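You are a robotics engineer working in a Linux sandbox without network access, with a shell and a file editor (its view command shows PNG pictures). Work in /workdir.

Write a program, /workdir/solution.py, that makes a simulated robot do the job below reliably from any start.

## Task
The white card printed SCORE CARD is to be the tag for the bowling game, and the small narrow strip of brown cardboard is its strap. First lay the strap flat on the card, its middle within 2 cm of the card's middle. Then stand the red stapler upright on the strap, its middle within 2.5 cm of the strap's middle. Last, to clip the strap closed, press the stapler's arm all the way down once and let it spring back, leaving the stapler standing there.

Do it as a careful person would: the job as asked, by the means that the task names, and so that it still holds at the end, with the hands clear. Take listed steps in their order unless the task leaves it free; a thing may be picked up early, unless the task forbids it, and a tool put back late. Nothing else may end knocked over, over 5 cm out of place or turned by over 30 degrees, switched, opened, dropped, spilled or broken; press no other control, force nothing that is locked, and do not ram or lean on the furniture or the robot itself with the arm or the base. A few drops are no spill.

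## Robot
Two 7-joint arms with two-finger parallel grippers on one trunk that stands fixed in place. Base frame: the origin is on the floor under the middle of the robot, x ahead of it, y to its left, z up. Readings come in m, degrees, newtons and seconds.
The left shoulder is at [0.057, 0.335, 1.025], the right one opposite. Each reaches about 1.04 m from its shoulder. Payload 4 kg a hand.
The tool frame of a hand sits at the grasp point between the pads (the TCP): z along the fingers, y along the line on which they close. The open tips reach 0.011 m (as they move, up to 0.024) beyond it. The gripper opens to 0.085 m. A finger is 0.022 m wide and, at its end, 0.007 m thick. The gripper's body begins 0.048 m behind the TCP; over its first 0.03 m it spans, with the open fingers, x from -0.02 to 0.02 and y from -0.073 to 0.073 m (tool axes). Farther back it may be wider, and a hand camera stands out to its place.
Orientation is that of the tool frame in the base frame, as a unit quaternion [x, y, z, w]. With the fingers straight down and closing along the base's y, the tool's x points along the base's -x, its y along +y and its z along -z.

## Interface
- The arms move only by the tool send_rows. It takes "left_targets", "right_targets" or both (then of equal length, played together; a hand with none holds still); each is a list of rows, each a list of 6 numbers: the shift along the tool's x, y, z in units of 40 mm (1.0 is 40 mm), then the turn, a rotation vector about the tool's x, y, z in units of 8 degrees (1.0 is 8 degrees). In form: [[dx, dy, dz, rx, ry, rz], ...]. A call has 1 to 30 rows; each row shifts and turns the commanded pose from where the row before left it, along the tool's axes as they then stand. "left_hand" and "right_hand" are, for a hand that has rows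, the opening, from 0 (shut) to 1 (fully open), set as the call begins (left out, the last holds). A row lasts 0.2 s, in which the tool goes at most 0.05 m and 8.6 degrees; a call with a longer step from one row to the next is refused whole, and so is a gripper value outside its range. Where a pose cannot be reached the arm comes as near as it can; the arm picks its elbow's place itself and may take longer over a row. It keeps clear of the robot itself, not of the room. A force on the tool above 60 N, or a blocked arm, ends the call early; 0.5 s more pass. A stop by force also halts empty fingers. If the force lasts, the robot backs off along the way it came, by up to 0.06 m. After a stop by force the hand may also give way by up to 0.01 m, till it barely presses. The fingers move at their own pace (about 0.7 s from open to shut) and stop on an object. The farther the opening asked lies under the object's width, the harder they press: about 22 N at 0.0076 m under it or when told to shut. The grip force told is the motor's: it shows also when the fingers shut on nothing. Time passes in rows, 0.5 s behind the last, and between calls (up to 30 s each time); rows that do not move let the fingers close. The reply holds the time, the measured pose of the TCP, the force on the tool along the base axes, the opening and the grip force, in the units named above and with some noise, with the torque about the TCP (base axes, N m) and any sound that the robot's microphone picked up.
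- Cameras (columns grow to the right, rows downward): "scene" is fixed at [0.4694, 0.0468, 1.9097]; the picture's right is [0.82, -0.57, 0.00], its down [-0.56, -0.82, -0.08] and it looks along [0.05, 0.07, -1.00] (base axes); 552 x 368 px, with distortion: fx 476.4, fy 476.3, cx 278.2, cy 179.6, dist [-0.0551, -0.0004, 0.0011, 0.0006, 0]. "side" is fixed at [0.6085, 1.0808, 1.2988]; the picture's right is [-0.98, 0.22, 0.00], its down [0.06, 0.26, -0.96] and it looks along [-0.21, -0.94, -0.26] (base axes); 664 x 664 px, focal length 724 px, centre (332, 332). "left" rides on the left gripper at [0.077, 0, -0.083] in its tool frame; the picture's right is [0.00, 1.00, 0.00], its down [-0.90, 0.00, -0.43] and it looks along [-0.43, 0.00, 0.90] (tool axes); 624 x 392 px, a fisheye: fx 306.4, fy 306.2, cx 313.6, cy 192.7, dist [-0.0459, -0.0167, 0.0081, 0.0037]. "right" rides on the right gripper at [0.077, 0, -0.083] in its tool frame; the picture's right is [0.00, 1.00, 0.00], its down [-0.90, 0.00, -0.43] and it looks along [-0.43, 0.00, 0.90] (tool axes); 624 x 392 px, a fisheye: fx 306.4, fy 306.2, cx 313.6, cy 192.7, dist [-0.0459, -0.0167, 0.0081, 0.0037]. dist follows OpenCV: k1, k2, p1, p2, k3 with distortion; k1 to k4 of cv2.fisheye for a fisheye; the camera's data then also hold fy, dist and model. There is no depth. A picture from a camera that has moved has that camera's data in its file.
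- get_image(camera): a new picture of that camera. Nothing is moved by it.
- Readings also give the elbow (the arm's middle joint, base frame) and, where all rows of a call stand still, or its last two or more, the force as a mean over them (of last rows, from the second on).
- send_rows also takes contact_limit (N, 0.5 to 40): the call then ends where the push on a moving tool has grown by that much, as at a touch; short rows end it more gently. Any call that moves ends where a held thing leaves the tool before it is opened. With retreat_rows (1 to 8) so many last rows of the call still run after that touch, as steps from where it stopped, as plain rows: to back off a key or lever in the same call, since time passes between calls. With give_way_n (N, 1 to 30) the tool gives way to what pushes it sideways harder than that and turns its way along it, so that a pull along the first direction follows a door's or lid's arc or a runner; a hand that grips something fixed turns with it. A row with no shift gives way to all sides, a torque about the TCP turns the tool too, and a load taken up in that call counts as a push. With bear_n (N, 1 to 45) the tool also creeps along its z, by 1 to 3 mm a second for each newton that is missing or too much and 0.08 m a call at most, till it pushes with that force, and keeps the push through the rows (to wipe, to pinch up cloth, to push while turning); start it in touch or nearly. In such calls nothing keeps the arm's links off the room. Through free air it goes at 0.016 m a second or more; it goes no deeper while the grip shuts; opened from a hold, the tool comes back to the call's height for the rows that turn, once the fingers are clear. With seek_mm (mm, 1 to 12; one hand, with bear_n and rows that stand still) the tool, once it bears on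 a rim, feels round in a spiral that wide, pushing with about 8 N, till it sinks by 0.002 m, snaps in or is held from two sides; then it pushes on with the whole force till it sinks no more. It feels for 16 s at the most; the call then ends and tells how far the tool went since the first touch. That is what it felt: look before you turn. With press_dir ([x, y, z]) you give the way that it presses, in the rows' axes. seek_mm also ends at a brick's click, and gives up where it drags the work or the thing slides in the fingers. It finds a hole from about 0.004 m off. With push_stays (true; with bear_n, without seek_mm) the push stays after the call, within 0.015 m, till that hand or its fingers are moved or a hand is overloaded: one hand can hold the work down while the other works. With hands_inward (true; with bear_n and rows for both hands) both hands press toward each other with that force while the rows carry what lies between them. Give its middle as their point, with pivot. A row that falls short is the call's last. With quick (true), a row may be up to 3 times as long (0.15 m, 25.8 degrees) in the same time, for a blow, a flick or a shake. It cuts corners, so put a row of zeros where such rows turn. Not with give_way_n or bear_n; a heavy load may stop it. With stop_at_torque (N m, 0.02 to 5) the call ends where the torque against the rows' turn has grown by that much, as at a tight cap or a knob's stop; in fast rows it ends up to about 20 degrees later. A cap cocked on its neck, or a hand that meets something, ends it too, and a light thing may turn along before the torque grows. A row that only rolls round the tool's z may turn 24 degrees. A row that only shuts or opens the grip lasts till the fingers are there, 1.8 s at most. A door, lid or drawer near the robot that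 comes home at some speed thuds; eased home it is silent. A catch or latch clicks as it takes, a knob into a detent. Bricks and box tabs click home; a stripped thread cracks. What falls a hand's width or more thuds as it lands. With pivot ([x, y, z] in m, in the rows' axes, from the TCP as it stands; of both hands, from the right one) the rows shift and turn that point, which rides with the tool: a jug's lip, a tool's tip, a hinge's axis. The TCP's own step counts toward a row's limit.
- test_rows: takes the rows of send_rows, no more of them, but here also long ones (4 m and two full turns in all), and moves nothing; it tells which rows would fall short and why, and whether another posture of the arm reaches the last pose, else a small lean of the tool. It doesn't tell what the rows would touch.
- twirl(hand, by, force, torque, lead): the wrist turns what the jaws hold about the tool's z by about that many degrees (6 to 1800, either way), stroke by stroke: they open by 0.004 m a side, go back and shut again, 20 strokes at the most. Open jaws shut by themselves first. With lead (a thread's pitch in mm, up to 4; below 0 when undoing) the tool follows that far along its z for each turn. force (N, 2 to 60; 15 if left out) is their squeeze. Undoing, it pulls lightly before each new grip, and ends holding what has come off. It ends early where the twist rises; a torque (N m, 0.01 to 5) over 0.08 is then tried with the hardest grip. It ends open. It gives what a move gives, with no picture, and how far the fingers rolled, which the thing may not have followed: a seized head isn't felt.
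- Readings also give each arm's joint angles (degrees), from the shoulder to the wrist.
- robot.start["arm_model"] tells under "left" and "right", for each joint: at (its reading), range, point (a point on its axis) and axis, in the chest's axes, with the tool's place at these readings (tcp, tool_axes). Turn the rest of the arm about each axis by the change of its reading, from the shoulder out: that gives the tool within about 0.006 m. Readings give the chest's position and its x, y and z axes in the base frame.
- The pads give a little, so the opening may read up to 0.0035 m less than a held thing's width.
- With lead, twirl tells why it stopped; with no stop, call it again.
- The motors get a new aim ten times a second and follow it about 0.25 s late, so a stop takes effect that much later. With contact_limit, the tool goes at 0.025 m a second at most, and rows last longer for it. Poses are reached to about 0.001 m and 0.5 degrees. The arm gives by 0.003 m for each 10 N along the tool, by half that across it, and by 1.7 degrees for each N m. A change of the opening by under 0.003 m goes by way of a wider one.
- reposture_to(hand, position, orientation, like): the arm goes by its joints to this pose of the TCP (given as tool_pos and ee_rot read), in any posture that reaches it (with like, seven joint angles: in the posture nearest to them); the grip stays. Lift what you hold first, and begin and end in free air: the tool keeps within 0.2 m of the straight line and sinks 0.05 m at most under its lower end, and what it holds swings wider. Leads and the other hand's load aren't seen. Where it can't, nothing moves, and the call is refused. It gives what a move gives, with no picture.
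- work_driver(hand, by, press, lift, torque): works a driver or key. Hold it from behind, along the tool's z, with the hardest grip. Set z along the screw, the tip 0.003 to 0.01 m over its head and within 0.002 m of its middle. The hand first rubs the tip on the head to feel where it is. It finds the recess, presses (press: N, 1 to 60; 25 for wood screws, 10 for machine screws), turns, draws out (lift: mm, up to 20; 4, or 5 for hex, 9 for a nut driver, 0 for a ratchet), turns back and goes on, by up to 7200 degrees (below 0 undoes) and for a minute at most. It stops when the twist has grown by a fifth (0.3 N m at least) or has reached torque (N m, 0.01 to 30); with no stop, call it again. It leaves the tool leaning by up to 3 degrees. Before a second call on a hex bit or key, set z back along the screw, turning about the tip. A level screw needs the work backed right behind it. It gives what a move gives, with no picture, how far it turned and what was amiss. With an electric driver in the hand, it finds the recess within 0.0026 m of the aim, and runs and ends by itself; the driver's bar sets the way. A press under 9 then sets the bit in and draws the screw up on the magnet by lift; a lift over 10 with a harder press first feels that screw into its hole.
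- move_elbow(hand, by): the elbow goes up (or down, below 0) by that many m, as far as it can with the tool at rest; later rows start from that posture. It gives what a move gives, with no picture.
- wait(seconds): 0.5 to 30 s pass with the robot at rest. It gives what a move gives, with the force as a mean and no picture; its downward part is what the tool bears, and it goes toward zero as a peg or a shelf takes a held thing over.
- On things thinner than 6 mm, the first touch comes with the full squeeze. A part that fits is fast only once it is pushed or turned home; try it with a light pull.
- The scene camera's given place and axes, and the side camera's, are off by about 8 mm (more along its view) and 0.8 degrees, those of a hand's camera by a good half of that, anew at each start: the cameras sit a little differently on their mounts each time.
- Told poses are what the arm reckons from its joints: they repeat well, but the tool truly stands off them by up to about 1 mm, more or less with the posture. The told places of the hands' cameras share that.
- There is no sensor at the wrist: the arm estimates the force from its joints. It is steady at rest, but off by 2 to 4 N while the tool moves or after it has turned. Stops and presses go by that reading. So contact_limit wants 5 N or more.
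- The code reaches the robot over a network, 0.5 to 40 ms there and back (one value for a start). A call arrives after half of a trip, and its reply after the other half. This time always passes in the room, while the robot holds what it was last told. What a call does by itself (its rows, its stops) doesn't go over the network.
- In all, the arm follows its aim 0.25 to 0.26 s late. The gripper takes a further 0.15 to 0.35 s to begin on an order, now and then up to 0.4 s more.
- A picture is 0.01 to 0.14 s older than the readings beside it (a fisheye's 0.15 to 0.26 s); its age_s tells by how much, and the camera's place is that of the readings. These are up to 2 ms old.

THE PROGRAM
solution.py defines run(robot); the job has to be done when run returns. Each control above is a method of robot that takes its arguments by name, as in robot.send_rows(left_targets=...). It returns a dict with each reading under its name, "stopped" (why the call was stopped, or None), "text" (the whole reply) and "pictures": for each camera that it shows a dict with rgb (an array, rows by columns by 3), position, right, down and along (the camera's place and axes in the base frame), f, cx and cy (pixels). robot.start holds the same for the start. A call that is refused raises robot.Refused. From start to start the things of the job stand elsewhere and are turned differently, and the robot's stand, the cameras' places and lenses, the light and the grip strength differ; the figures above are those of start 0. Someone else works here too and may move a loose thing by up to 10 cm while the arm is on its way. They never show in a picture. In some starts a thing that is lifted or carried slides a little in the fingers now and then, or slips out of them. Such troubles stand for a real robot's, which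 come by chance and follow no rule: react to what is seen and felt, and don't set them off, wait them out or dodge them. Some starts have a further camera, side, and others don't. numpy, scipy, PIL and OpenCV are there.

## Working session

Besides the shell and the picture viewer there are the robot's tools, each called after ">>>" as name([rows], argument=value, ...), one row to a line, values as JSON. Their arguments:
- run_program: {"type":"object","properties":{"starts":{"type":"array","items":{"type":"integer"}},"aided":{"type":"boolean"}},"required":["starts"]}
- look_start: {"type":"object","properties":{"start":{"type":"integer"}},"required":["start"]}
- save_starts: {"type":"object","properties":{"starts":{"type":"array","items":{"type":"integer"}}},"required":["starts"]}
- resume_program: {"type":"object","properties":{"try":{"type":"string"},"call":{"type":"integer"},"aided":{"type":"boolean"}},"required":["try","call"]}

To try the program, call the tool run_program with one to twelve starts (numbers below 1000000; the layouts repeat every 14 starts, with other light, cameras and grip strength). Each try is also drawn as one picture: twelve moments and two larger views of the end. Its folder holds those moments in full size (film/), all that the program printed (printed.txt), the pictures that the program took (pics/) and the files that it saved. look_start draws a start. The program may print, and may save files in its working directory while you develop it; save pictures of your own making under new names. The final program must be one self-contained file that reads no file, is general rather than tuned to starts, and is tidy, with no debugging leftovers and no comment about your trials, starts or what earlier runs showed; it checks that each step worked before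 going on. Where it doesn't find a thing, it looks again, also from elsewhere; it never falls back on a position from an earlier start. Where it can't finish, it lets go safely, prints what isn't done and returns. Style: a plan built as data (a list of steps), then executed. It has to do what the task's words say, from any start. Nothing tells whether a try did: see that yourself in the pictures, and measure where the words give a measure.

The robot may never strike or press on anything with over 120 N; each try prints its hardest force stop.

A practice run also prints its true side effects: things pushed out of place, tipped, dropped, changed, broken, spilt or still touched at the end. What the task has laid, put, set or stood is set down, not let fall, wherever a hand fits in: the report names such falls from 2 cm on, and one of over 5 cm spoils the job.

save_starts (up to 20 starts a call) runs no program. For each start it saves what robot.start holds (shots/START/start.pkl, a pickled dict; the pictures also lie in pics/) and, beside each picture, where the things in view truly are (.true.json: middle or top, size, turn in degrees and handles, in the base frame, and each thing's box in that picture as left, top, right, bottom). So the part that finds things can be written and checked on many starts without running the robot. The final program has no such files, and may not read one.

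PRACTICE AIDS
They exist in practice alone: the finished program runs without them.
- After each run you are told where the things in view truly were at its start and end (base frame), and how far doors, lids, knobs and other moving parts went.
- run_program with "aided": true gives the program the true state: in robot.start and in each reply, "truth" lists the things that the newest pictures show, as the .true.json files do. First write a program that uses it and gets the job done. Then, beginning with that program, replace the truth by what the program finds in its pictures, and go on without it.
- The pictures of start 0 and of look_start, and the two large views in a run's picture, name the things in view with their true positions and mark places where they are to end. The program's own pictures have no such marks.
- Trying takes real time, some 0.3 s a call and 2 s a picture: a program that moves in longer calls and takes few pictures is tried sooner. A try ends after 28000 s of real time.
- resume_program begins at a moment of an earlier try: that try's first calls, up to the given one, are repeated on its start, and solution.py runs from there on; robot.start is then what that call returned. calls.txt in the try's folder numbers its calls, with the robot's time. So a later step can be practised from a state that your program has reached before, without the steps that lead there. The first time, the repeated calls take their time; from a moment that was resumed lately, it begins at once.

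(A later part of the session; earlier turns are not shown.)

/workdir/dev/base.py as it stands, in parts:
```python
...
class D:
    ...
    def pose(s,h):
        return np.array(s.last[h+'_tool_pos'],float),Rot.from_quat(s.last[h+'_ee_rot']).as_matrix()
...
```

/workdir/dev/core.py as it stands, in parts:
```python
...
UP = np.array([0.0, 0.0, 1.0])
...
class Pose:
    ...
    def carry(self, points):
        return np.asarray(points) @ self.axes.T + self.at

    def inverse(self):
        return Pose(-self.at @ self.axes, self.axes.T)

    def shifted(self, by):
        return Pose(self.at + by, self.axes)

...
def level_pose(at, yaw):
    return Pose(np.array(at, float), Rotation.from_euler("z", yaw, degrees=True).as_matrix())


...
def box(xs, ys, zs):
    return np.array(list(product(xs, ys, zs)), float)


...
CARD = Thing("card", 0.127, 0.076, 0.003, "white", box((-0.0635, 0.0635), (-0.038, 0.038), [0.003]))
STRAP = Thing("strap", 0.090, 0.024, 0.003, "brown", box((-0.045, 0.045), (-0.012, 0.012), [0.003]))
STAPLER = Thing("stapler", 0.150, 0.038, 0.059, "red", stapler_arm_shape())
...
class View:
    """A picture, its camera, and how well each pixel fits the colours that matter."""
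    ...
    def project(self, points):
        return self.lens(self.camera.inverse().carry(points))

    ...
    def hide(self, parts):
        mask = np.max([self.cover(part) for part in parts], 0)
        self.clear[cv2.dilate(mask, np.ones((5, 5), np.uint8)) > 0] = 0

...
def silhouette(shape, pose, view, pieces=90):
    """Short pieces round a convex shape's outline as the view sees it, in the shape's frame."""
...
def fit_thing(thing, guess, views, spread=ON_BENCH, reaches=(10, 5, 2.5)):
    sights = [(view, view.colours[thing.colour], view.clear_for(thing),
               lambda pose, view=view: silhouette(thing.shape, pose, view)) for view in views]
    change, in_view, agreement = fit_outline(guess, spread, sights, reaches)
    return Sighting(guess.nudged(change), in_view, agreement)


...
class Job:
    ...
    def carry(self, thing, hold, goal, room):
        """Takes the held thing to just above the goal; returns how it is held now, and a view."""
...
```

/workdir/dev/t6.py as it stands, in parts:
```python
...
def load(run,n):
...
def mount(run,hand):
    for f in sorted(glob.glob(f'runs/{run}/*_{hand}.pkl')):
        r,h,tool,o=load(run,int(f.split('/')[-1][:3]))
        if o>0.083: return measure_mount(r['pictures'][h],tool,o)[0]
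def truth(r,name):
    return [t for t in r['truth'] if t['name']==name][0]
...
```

View /tmp/a.png

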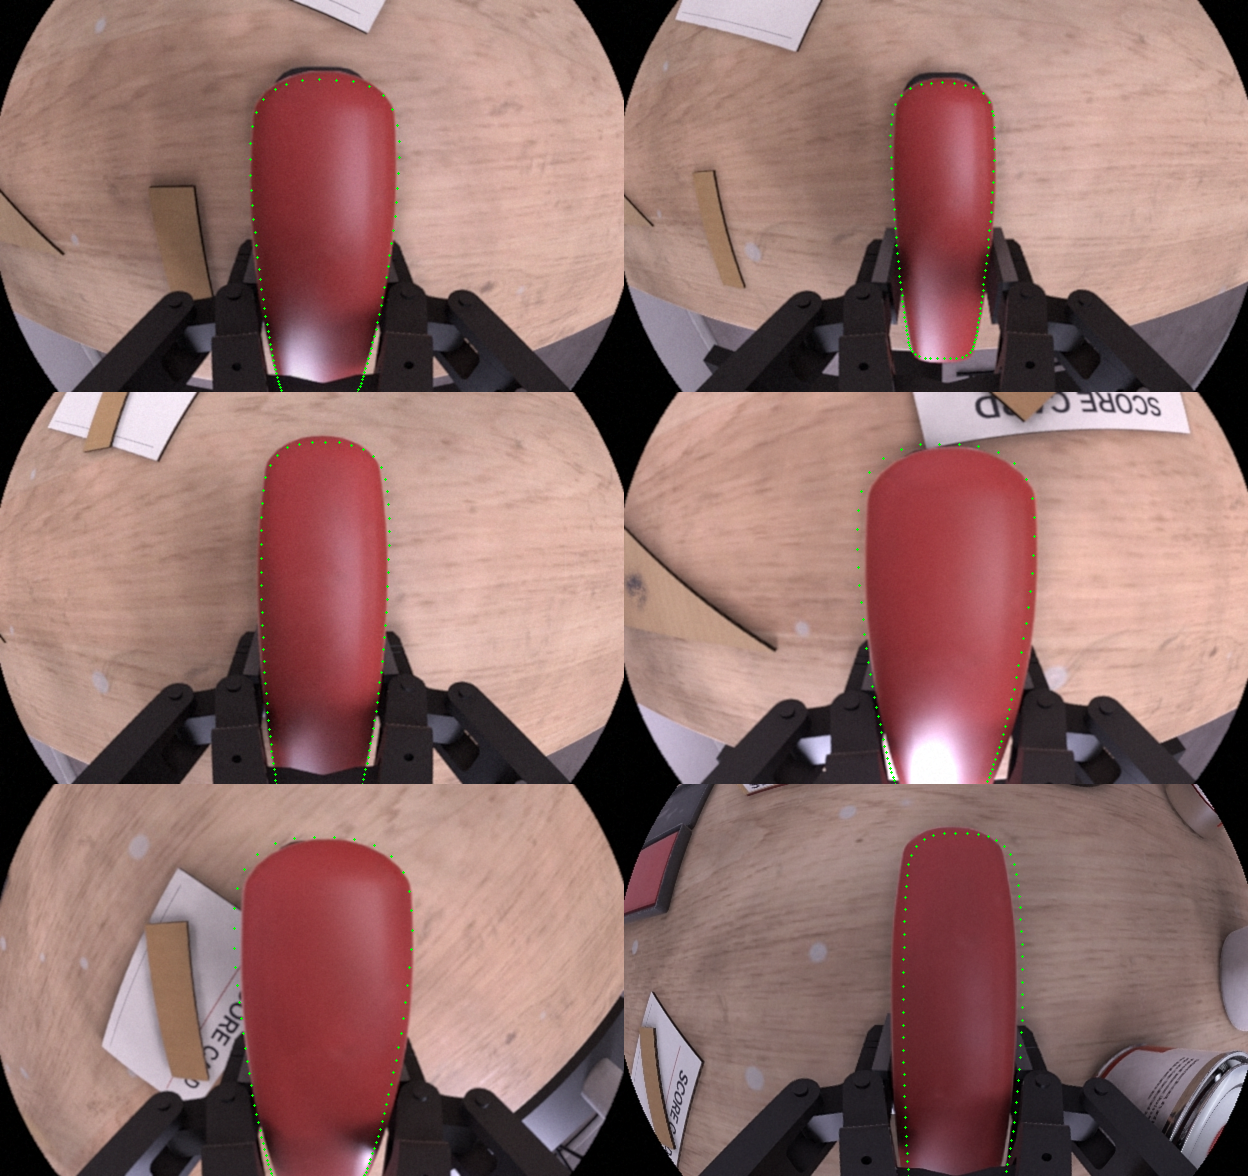

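```bash
cd /workdir && ls runs/003_start0 runs/006_start1 | head -40; tail -45 runs/003_start0/printed.txt | cut -c1-160; tail -12 runs/006_start1/printed.txt | cut -c1-200
```

```text
runs/003_start0:
00_s_scene.pkl
01_high_left.pkl
02_high_left.pkl
03_mid_left.pkl
04_low_left.pkl
05_grip_left.pkl
06_grip_side.pkl
07_lift_left.pkl
08_lift_side.pkl
09_over_left.pkl
10_placed_left.pkl
11_stap_left.pkl
12_stap_left.pkl
13_grip_left.pkl
14_grip_side.pkl
15_lift_side.pkl
16_beside_left.pkl
17_over_left.pkl
18_placed_left.pkl
19_placed_side.pkl
20_prepress_left.pkl
21_press_side.pkl
22_press_side.pkl
23_press_side.pkl
24_press_side.pkl
25_press_side.pkl
26_press_side.pkl
27_press_side.pkl
28_press_side.pkl
29_press_side.pkl
30_press_side.pkl
31_press_side.pkl
32_press_side.pkl
33_press_side.pkl
34_press_side.pkl
35_press_side.pkl
36_press_side.pkl
37_press_side.pkl
38_press_side.pkl
     err [-0.1 -0.1  0.4] [26.0, 58.8, -21.1, 27.4, 23.5, 87.0, -35.7]
71.2 left 4 {} [0.6888, -0.0114, 0.9691] F [2.3, -1.5, 1.2] T [0.25, 0.08, 0.16] w 0.0 17.6  []
   ARM 0.8 [0.648, -0.011, 0.902] 0
72.5 left 4 {} [0.6888, -0.0113, 0.9668] F [1.8, -0.9, 1.9] T [0.09, 0.14, 0.04] w 0.0 18.2  []
   ARM 2.2 [0.648, -0.011, 0.902] 0
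73.8 left 4 {} [0.6888, -0.0112, 0.9652] F [2.1, -1.2, 2.2] T [0.13, 0.27, 0.16] w 0.0 18.4  []
   ARM 3.3 [0.647, -0.011, 0.902] 0
75.1 left 4 {} [0.6888, -0.0113, 0.9637] F [2.1, -1.1, 2.5] T [0.22, 0.13, 0.21] w 0.0 12.0  []
   ARM 4.2 [0.647, -0.011, 0.902] 0
76.5 left 4 {} [0.6888, -0.0115, 0.9615] F [2.2, -0.7, 3.1] T [0.16, 0.2, 0.1] w 0.0 12.3  []
   ARM 5.3 [0.646, -0.011, 0.902] 0
77.8 left 4 {} [0.6889, -0.0112, 0.9595] F [1.7, -1.3, 3.4] T [0.16, 0.17, 0.17] w 0.0 11.4  []
   ARM 6.5 [0.646, -0.011, 0.902] 0
79.1 left 4 {} [0.6889, -0.0114, 0.9584] F [1.0, -0.9, 4.0] T [0.09, 0.08, 0.11] w 0.0 11.8  []
   ARM 7.4 [0.645, -0.011, 0.902] 0
80.4 left 4 {} [0.6888, -0.0115, 0.9573] F [1.0, -0.6, 3.9] T [0.16, 0.18, 0.18] w 0.0 11.7  []
   ARM 8.1 [0.645, -0.011, 0.902] 0
81.7 left 4 {} [0.6893, -0.0114, 0.9556] F [0.5, -0.6, 4.9] T [0.15, 0.17, 0.09] w 0.0 11.7  [('heard', 'thud')]
   ARM 9.0 [0.645, -0.011, 0.902] 0
83.0 left 4 {} [0.6893, -0.0116, 0.9556] F [0.5, 0.2, 7.6] T [0.11, 0.26, 0.12] w 0.0 12.3  []
   ARM 9.0 [0.645, -0.011, 0.902] 0
84.4 left 4 {} [0.6893, -0.0118, 0.9555] F [0.3, 0.1, 8.7] T [0.12, 0.23, 0.12] w 0.0 11.5  []
   ARM 9.0 [0.645, -0.011, 0.902] 0
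85.7 left 4 {} [0.6896, -0.0118, 0.9555] F [-0.8, -0.1, 11.0] T [0.04, 0.25, 0.02] w 0.0 11.9  []
   ARM 9.0 [0.645, -0.011, 0.902] 0
87.0 left 4 {} [0.6895, -0.0118, 0.9555] F [0.6, 0.1, 13.3] T [0.08, 0.24, 0.08] w 0.0 12.0  []
   ARM 9.0 [0.645, -0.011, 0.902] 0
88.3 left 4 {} [0.6896, -0.0118, 0.9554] F [-0.6, 0.2, 16.3] T [0.17, 0.19, 0.06] w 0.0 11.9  []
   ARM 9.0 [0.646, -0.011, 0.902] 0
89.7 left 4 {} [0.6898, -0.0119, 0.9554] F [-0.7, 0.2, 17.4] T [0.13, 0.23, 0.02] w 0.0 12.1  []
   ARM 9.0 [0.646, -0.011, 0.902] 0
91.0 left 4 {} [0.6897, -0.0119, 0.9554] F [-2.1, 0.8, 20.5] T [0.14, 0.21, 0.03] w 0.0 12.5  []
   ARM 9.0 [0.646, -0.011, 0.902] 0
92.3 left 4 {} [0.6899, -0.0121, 0.9554] F [-1.8, 0.6, 21.4] T [0.1, 0.22, 0.07] w 0.0 11.9  []
   ARM 9.0 [0.646, -0.011, 0.902] 0
93.7 left 4 {} [0.6906, -0.0124, 0.9553] F [-1.2, 0.8, 25.0] T [0.01, 0.13, 0.07] w 0.0 12.1  []
   ARM 9.0 [0.647, -0.012, 0.902] 0
95.0 left 4 {} [0.6907, -0.0125, 0.9553] F [-1.5, 0.5, 26.0] T [0.02, 0.17, 0.04] w 0.0 12.4  []
   ARM 9.0 [0.647, -0.012, 0.902] 0
96.3 left 4 {} [0.6909, -0.0126, 0.9553] F [-1.9, 0.9, 28.1] T [0.0, 0.18, 0.01] w 0.0 12.0  []
   ARM 9.0 [0.647, -0.012, 0.902] 0
98.9 left 10 {} [0.6888, -0.0104, 0.9755] F [0.8, -0.3, -1.1] T [0.09, 0.02, -0.13] w 0.0 17.9  []
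     err [ -0.2   0.6 -26.5] [27.4, 61.2, -19.9, 20.6, 23.1, 92.3, -33.4]
100.7 left 3 {} [0.6383, -0.0116, 1.0616] F [0.6, 0.3, -0.9] T [0.04, -0.04, -0.05] w 0.0 18.6  []
     err [-0.7 -0.6 -0.4] [28.5, 50.6, -20.0, 27.5, 21.9, 95.3, -36.9]
27.9 right 3 {} [0.7209, 0.0718, 1.0205] F [1.1, -1.0, 3.8] T [-0.14, 1.02, 0.0] w 0.0852 0.0  []
     err [ 0.9 -1.2  0.5] [31.8, 54.0, -24.0, 36.0, 41.3, 71.8, -48.9]
28.7 right 1 {} [0.7202, 0.0725, 1.0208] F [1.4, -0.5, 3.4] T [-0.19, 1.03, -0.11] w 0.0852 0.1  []
31.2 right 6 {} [0.7202, -0.1862, 1.02] F [1.5, 0.7, 3.2] T [-0.09, 1.07, 0.05] w 0.0852 0.1  []
     err [0.2 0.8 0. ] [-1.0, 35.8, -30.2, 73.9, 36.1, 49.6, -37.9]
32.7 right 1 {} [0.7193, -0.1873, 1.0201] F [2.0, 1.5, 3.0] T [-0.26, 1.24, -0.19] w 0.0852 0.1  []
34.9 right 4 {} [0.6163, -0.0577, 0.9998] F [1.5, 3.6, 3.7] T [-0.32, 1.08, -0.49] w 0.0852 0.0  []
     err [ 0.3 -0.7 -0.2] [42.7, 26.5, 1.0, 109.1, 93.4, 33.2, -121.6]
35.7 right 1 {} [0.6164, -0.0572, 0.9997] F [1.2, 3.3, 3.9] T [-0.35, 1.06, -0.44] w 0.0852 0.1  []
37.9 right 6 {} [0.7204, -0.2756, 1.0208] F [0.4, 0.4, 3.5] T [-0.25, 1.0, -0.06] w 0.0852 0.1  []
     err [0.4 1.4 0.8] [-21.7, 39.1, -51.1, 77.5, 48.2, 51.8, -37.1]
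38.6 right 1 {} [0.7206, -0.2759, 1.0198] F [1.5, 0.7, 4.0] T [-0.24, 1.23, -0.12] w 0.0852 0.0  []
```

```bash
cd /workdir && cut -c1-170 runs/007_start0/log.txt | grep -v "fit\[spot\]" | sed -n '1,50p' | sed 's/J \[.*\]//'
cat > dev/t7.py <<'EOF'
from t6 import *
for run,ns in [('007_start8',(20,21,41,42,43)),('007_start0',(30,31,32)),('007_start1',(20,21,22))]:
  for n in ns:
    r,h,tool,o=load(run,n); v=View(r['pictures'][h],mount(run,h))
    v.hide([tool.carry(box((-0.020, 0.022), (-0.068, 0.068), (-0.068, -0.090)))])
    t=truth(r,'stapler'); p=level_pose(np.array(t['centre'])-[0,0,0.016],t['yaw']+180)
    out=[]
    for spread in [(0.02,0.003,0,0,0,3),(0.02,0.003,0.02,0,0,3),(0.02,0.003,0.02,0,5,3)]:
        s=fit_thing(STAPLER,p.shifted((0.03 if n==21 and run.endswith('8') else 0)*UP),[v],spread,(40,20,10,5))
        d=p.inverse()@s.pose
        out.append(f'{np.round(d.at*1000,1)} {d.yaw:.1f} t{d.tilt:.1f} v{s.in_view:.2f} a{s.agreement:.2f}')
    print(run,n,t['tilt'],' | '.join(out))
EOF
cd /workdir && PYTHONPATH=dev python dev/t7.py
```

```text
      TRUE cardboard strip [0.709, 0.205, 0.882] 180.0 0
      TRUE cardboard score card [0.658, -0.01, 0.882] 102.0 0
      TRUE stapler [0.532, 0.036, 0.896] 180.0 0
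>> find_things bench 0.8800
  #1 8.2 repo l n=0 c=None [0.3966, 0.435, 1.1502] F [-0.4, 0.6, -3.2] w 0.0852   
  #2 15.0 repo r n=0 c=None [0.3969, -0.4349, 1.1501] F [-1.4, 3.2, -1.1] w 0.0852   
  #3 pic 0 scene
>> lay_strap bench 0.8800
PLAN left strap cost 8.1 grip [-3.1  0.  23.7] yaw 0.0 tilt 172.0 0.041999999999999996 goal [652.1  -9.2 883. ] yaw -41.3 tilt 0.0 gaps  0.1s
PLAN right strap cost 19.3 grip [-15.9   0.   23.6] yaw -0.0 tilt 135.0 0.041999999999999996 goal [652.1  -9.2 883. ] yaw 66.7 tilt 0.0 gaps  0.0s
>> inspect card bench 0.8800
  #4 23.5 send l n=14 c=None [0.5825, 0.0312, 1.0316] F [-1.5, 2.0, -1.6] w 0.0852   
  #5 pic 1 left
  #6 25.4 send l n=5 c=None [0.5357, -0.0661, 1.0311] F [-2.2, 3.0, -2.7] w 0.0852   
  #7 pic 2 left
  #8 27.6 send l n=8 c=None [0.6455, 0.1251, 1.0316] F [-2.1, 2.3, -2.9] w 0.0852   
  #9 pic 3 left
    fit[inspect] card 3 [659.2 -11.1 882.1] yaw -77.5 tilt 0.0 view 1.00 agree 1.00 err [ 1.2 -1.1]
>> inspect strap bench 0.8821
  #10 29.4 send l n=6 c=None [0.6218, 0.2211, 1.032] F [-0.8, 2.2, -2.8] w 0.0852   
  #11 pic 4 left
  #12 31.2 send l n=5 c=None [0.6099, 0.112, 1.034] F [-2.9, 1.8, -3.8] w 0.0852   
  #13 pic 5 left
  #14 33.4 send l n=8 c=None [0.6529, 0.3289, 1.0342] F [-0.1, 2.2, -2.4] w 0.0852   
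  #15 pic 6 left
    fit[inspect] strap 3 [710.3 204.1 879.6] yaw -0.2 tilt 0.0 view 1.00 agree 1.00 err [ 1.3 -0.9]
    fit[lay_strap] stapler 6 [533.9  35.1 882.1] yaw 0.6 tilt 0.0 view 0.69 agree 0.91 err [ 1.9 -0.9]
    fit[lay_strap] stapler 6 [524.6  34.6 882.1] yaw 179.5 tilt 0.0 view 0.63 agree 0.30 err [-7.4 -1.4]
PLAN left strap cost 8.1 grip [-3.1  0.  23.7] yaw 0.0 tilt 172.0 0.041999999999999996 goal [659.2 -11.1 885.1] yaw -41.5 tilt 0.0 gaps [20.0, 20.0] 0.2s
>> take strap bench 0.8821
  #16 36.6 send l n=6 c=None [0.7082, 0.2047, 1.0202] F [1.3, 1.5, -3.2] w 0.0424   
  #17 41.3 send l n=21 c=8 [0.7078, 0.2049, 0.9211] F [-1.6, -1.3, -0.3] w 0.0424   
  #18 pic 7 left
    fit[take] strap 1 [709.8 205.5 882.1] yaw -0.0 tilt 0.0 view 1.00 agree 0.92 err [0.8 0.5]
  #19 42.1 send l n=1 c=None [0.7072, 0.2065, 0.9213] F [-1.4, -0.4, 0.2] w 0.0424   
  #20 46.1 send l n=22 c=6 [0.7073, 0.2065, 0.9037] F [0.6, -0.3, 1.2] w 0.0424  stopped in row 17 (left hand): the force on the tool change
  #21 47.7 send l n=1 c=None [0.7076, 0.2067, 0.9054] F [0.1, 0.6, 3.8] w 0.024   
  #22 pic 8 left
      TRUE cardboard strip [0.709, 0.206, 0.882] 179.0 0
    fit[in_hand] strap 1 [709.2 206.9 878.8] yaw -1.4 tilt 0.4 view 0.62 agree 1.00 err [0.2 0.9]
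>> carry strap bench 0.8800
ROUTE [[709.0, 207.0, 912.0], [659.0, -11.0, 912.0]] 0.0s
  #23 49.1 send l n=4 c=None [0.7072, 0.2067, 0.9355] F [0.1, -0.9, -0.2] w 0.024   
  #24 52.2 send l n=13 c=None [0.6585, -0.0107, 0.935] F [1.0, 0.4, -0.5] w 0.024   
  #25 pic 9 left
      TRUE cardboard strip [0.66, -0.012, 0.911] 139.0 0
    fit[in_hand] strap 1 [659.1 -11.7 904.7] yaw -40.4 tilt 3.0 view 0.68 agree 1.00 err [-0.9  0.3]
    fit[follow] card 1 [659.3 -10.3 882.1] yaw -77.4 tilt 0.0 view 0.79 agree 0.80 err [ 1.3 -0.3]
>> set_down strap bench 0.8800
  #26 53.0 send l n=1 c=None [0.6593, -0.0096, 0.9353] F [0.3, -0.4, -1.2] w 0.024   Traceback (most recent call last):
  File "/workdir/dev/t7.py", line 1, in <module>
    from t6 import *
  File "/workdir/dev/t6.py", line 2, in <module>
    from core import *
  File "/workdir/dev/core.py", line 10, in <module>
    import cv2
ModuleNotFoundError: No module named 'cv2'
```

```bash
cd /workdir && cut -c1-170 runs/007_start0/log.txt | grep -v "fit\[spot\]" | sed -n '50,125p' | sed 's/J \[.*\]//' | grep -v "n=[5-9] c=None"; python dev/t7.py
```

```text
  #26 53.0 send l n=1 c=None [0.6593, -0.0096, 0.9353] F [0.3, -0.4, -1.2] w 0.024   
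  #27 53.9 send l n=2 c=6 [0.6595, -0.0096, 0.925] F [-0.6, 1.0, 1.7] w 0.024   
  #28 57.4 send l n=19 c=6 [0.6593, -0.0094, 0.9085] F [0.5, -1.1, 2.2] w 0.024  stopped in row 15 (left hand): the force on the tool change
  #29 58.7 send l n=1 c=None [0.6592, -0.0094, 0.9084] F [0.4, 0.1, 0.8] w 0.042   
>> inspect strap bench 0.8800
  #32 pic 10 left
      TRUE cardboard strip [0.66, -0.011, 0.885] 138.0 0
  #34 pic 11 left
  #36 pic 12 left
    fit[inspect] strap 3 [661.8 -12.9 881.9] yaw -41.3 tilt 0.0 view 1.00 agree 0.73 err [ 1.8 -1.9]
    fit[follow] card 3 [659.  -11.3 882.1] yaw -77.6 tilt 0.0 view 1.00 agree 0.98 err [ 1.  -1.3]
>> stand_stapler bench 0.8800
PLAN left stapler cost 2.1 grip [-2.8  0.  21.3] yaw 0.0 tilt 172.0 0.055999999999999994 goal [656.6  -8.3 886. ] yaw -41.3 tilt 0.0 gaps  0.0s
PLAN right stapler cost 8.3 grip [-7.2  0.  22.6] yaw 0.0 tilt 159.0 0.055999999999999994 goal [656.6  -8.3 886. ] yaw -41.3 tilt 0.0 gaps  0.0s
>> inspect strap bench 0.8800
  #38 pic 13 left
  #40 pic 14 left
  #42 pic 15 left
    fit[inspect] strap 3 [661.9 -13.  881.2] yaw -41.4 tilt 0.0 view 1.00 agree 0.71 err [ 1.9 -2. ]
  #44 pic 16 left
  #46 pic 17 left
  #48 pic 18 left
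    fit[inspect] strap 3 [661.8 -12.8 881.4] yaw -41.4 tilt 0.0 view 1.00 agree 0.70 err [ 1.8 -1.8]
  #50 pic 19 left
  #52 pic 20 left
  #54 pic 21 left
    fit[inspect] strap 3 [662.  -12.9 881.6] yaw -41.4 tilt 0.0 view 1.00 agree 0.72 err [ 2.  -1.9]
  #55 86.5 repo l n=0 c=None [0.3965, 0.435, 1.1501] F [0.2, -0.2, -0.7] w 0.0848   
  #56 pic 22 scene
  #57 91.1 send l n=14 c=None [0.5844, 0.0291, 1.0307] F [-1.4, 0.1, -0.1] w 0.0848   
  #58 pic 23 left
  #60 pic 24 left
  #62 pic 25 left
    fit[inspect] strap 3 [662.  -13.  881.4] yaw -41.4 tilt 0.0 view 1.00 agree 0.76 err [ 2. -2.]
    fit[follow] card 3 [659.  -11.2 882.1] yaw -77.6 tilt 0.0 view 1.00 agree 0.97 err [ 1.  -1.2]
>> inspect stapler bench 0.8800
  #64 pic 26 left
  #66 pic 27 left
  #68 pic 28 left
    fit[inspect] stapler 3 [533.   34.8 880.3] yaw 0.1 tilt 0.0 view 1.00 agree 0.98 err [ 1.  -1.2]
    fit[inspect] stapler 3 [534.7  35.6 883.8] yaw 178.0 tilt 0.0 view 1.00 agree 0.46 err [ 2.7 -0.4]
PLAN left stapler cost 2.0 grip [-2.8  0.  21.3] yaw 0.0 tilt 172.0 0.055999999999999994 goal [656.7  -8.4 886. ] yaw -41.4 tilt 0.0 gaps [20.0, 20.0] 0.3s
>> take stapler bench 0.8800
  #70 106.4 send l n=10 c=8 [0.5306, 0.0348, 0.9738] F [-0.5, -1.4, 1.5] w 0.056   
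  #71 pic 29 left
    fit[take] stapler 1 [532.7  35.9 880. ] yaw 0.2 tilt 0.0 view 1.00 agree 0.90 err [ 0.7 -0.1]
  #72 107.2 send l n=1 c=None [0.5303, 0.0361, 0.9741] F [-0.3, -1.2, 1.2] w 0.056   
  #73 110.1 send l n=12 c=8 [0.5297, 0.0364, 0.9141] F [1.4, -1.1, -1.2] w 0.056   
  #74 113.1 send l n=20 c=6 [0.5295, 0.0364, 0.9014] F [-1.8, 1.5, 1.7] w 0.056  stopped in row 12 (left hand): the force on the tool chang
  #75 113.8 send l n=1 c=None [0.5294, 0.0364, 0.9046] F [-1.9, 1.0, 1.6] w 0.056   
  #76 115.4 send l n=1 c=None [0.5296, 0.0367, 0.9042] F [-1.2, -0.3, 0.9] w 0.038   
  #77 pic 30 left
      TRUE stapler [0.532, 0.037, 0.896] -180.0 0
    fit[in_hand] stapler 1 [526.9  37.4 885.1] yaw 0.3 tilt 7.4 view 0.30 agree 1.00 err [-5.1  0.4]
>> carry stapler bench 0.8800
ROUTE [[527.0, 37.0, 910.0], [607.0, -65.0, 910.0]] 0.0s
  #78 116.8 send l n=4 c=None [0.5299, 0.0369, 0.9341] F [-0.2, 0.6, -2.4] w 0.038   
007_start8 20 0 [1.3 0.2 0. ] 0.1 t0.0 v0.62 a0.91 | [1.3 0.2 0.1] 0.1 t0.0 v0.62 a0.93 | [-0.6  0.2  1.2] 0.0 t2.6 v0.60 a0.96
007_start8 21 0 [ 0.1 -6.  30. ] 1.0 t0.0 v0.64 a0.48 | [ 1.1 -0.6 -0.6] 0.2 t0.0 v0.93 a0.92 | [ 0.5 -0.6 -0.7] 0.1 t0.8 v0.92 a0.96
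007_start8 41 0 [1.2 0.3 0. ] 0.6 t0.0 v0.67 a0.97 | [0.9 0.4 0.8] 0.5 t0.0 v0.67 a0.95 | [-0.6  0.4  1.8] 0.3 t3.1 v0.66 a0.97
007_start8 42 0 [ 1.4 -0.1  0. ] 0.2 t0.0 v0.67 a0.98 | [ 1.3 -0.   0.3] 0.2 t0.0 v0.67 a0.98 | [-0.2 -0.   1.2] 0.1 t2.9 v0.66 a0.97
007_start8 43 10 [ 1.2 -0.3  0. ] -0.6 t0.0 v0.68 a0.64 | [-1.7 -0.2  4.2] -0.5 t0.0 v0.66 a0.86 | [ 1.4 -0.3  1.7] -0.3 t6.4 v0.66 a1.00
007_start0 30 0 [-1.2 -1.7  0. ] 0.6 t0.0 v0.63 a0.91 | [-1.4 -1.6  0.6] 0.5 t0.0 v0.61 a0.91 | [-3.4 -1.7  1.8] 0.5 t2.8 v0.61 a0.96
007_start0 31 1 [-0.9 -1.4  0. ] 0.7 t0.0 v0.62 a0.80 | [-0.9 -1.4 -0.1] 0.7 t0.0 v0.62 a0.82 | [-2.8 -1.3  1.3] 0.5 t2.5 v0.61 a0.91
007_start0 32 1 [-0.6 -1.4  0. ] 1.1 t0.0 v0.63 a0.75 | [-0.7 -1.4  0.4] 1.1 t0.0 v0.63 a0.75 | [-2.9 -1.1  2. ] 0.6 t2.9 v0.61 a0.87
007_start1 20 0 [1.8 2.5 0. ] 0.3 t0.0 v0.70 a0.94 | [-0.1  2.7  2.5] 0.1 t0.0 v0.68 a0.92 | [-0.5  2.8  3. ] -0.0 t2.5 v0.69 a1.00
007_start1 21 0 [1.7 2.6 0. ] 0.0 t0.0 v0.70 a0.92 | [-0.1  2.9  2.4] -0.2 t0.0 v0.68 a0.95 | [-0.6  2.9  3. ] -0.3 t3.0 v0.69 a1.00
007_start1 22 9 [5.5 2.9 0. ] -0.1 t0.0 v0.74 a0.63 | [1.2 3.1 4.3] -0.1 t0.0 v0.70 a0.87 | [2.  3.1 2.6] 0.1 t5.5 v0.69 a0.94
```

```bash
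cd /workdir && cat > dev/t8.py <<'EOF'
from t6 import *
run=sys.argv[1]; name=sys.argv[2]; ns=list(map(int,sys.argv[3:]))
thing={'strap':STRAP,'card':CARD,'stapler':STAPLER}[name]; tn={'card':'cardboard score card','strap':'cardboard strip','stapler':'stapler'}[name]
cols=[]
for n in ns:
    r,h,tool,o=load(run,n); v=View(r['pictures'][h],mount(run,h))
    t=truth(r,tn); p=level_pose([*t['centre'][:2],t['foot_top_z'][0]],t['yaw']+180)
    c=v.project(p.at); R=75 if thing is STRAP else 120; S=400/(2*R)
    M=np.array([[S,0,-(c[0]-R)*S],[0,S,-(c[1]-R)*S]])
    im=cv2.warpAffine(np.array(r['pictures'][h]['rgb']),M,(400,400)); m=cv2.warpAffine((v.colours[thing.colour]*255).astype(np.uint8),M,(400,400)); m=np.dstack([m]*3)
    s=fit_thing(thing,p,[v]); print(n,(s.pose.at-p.at)*1000,s.in_view,s.agreement)
    a,b=silhouette(thing.shape,s.pose,v)
    for q in v.project(s.pose.carry(a)): cv2.circle(m,tuple(np.round(M@[*q,1]).astype(int)),1,(255,0,0),-1)
    cols.append(np.vstack([im,m]))
cv2.imwrite('/tmp/a.png',np.hstack(cols)[...,::-1])
EOF
python dev/t8.py 007_start0 strap 13 14 15
```

```text
13 [-0.27969987 -1.97808025  0.        ] 1.0 0.6888888888888889
14 [-1.37547555 -3.34521975  0.        ] 1.0 0.8666666666666667
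15 [-0.78246155 -3.13840611  0.        ] 1.0 0.9666666666666667
```

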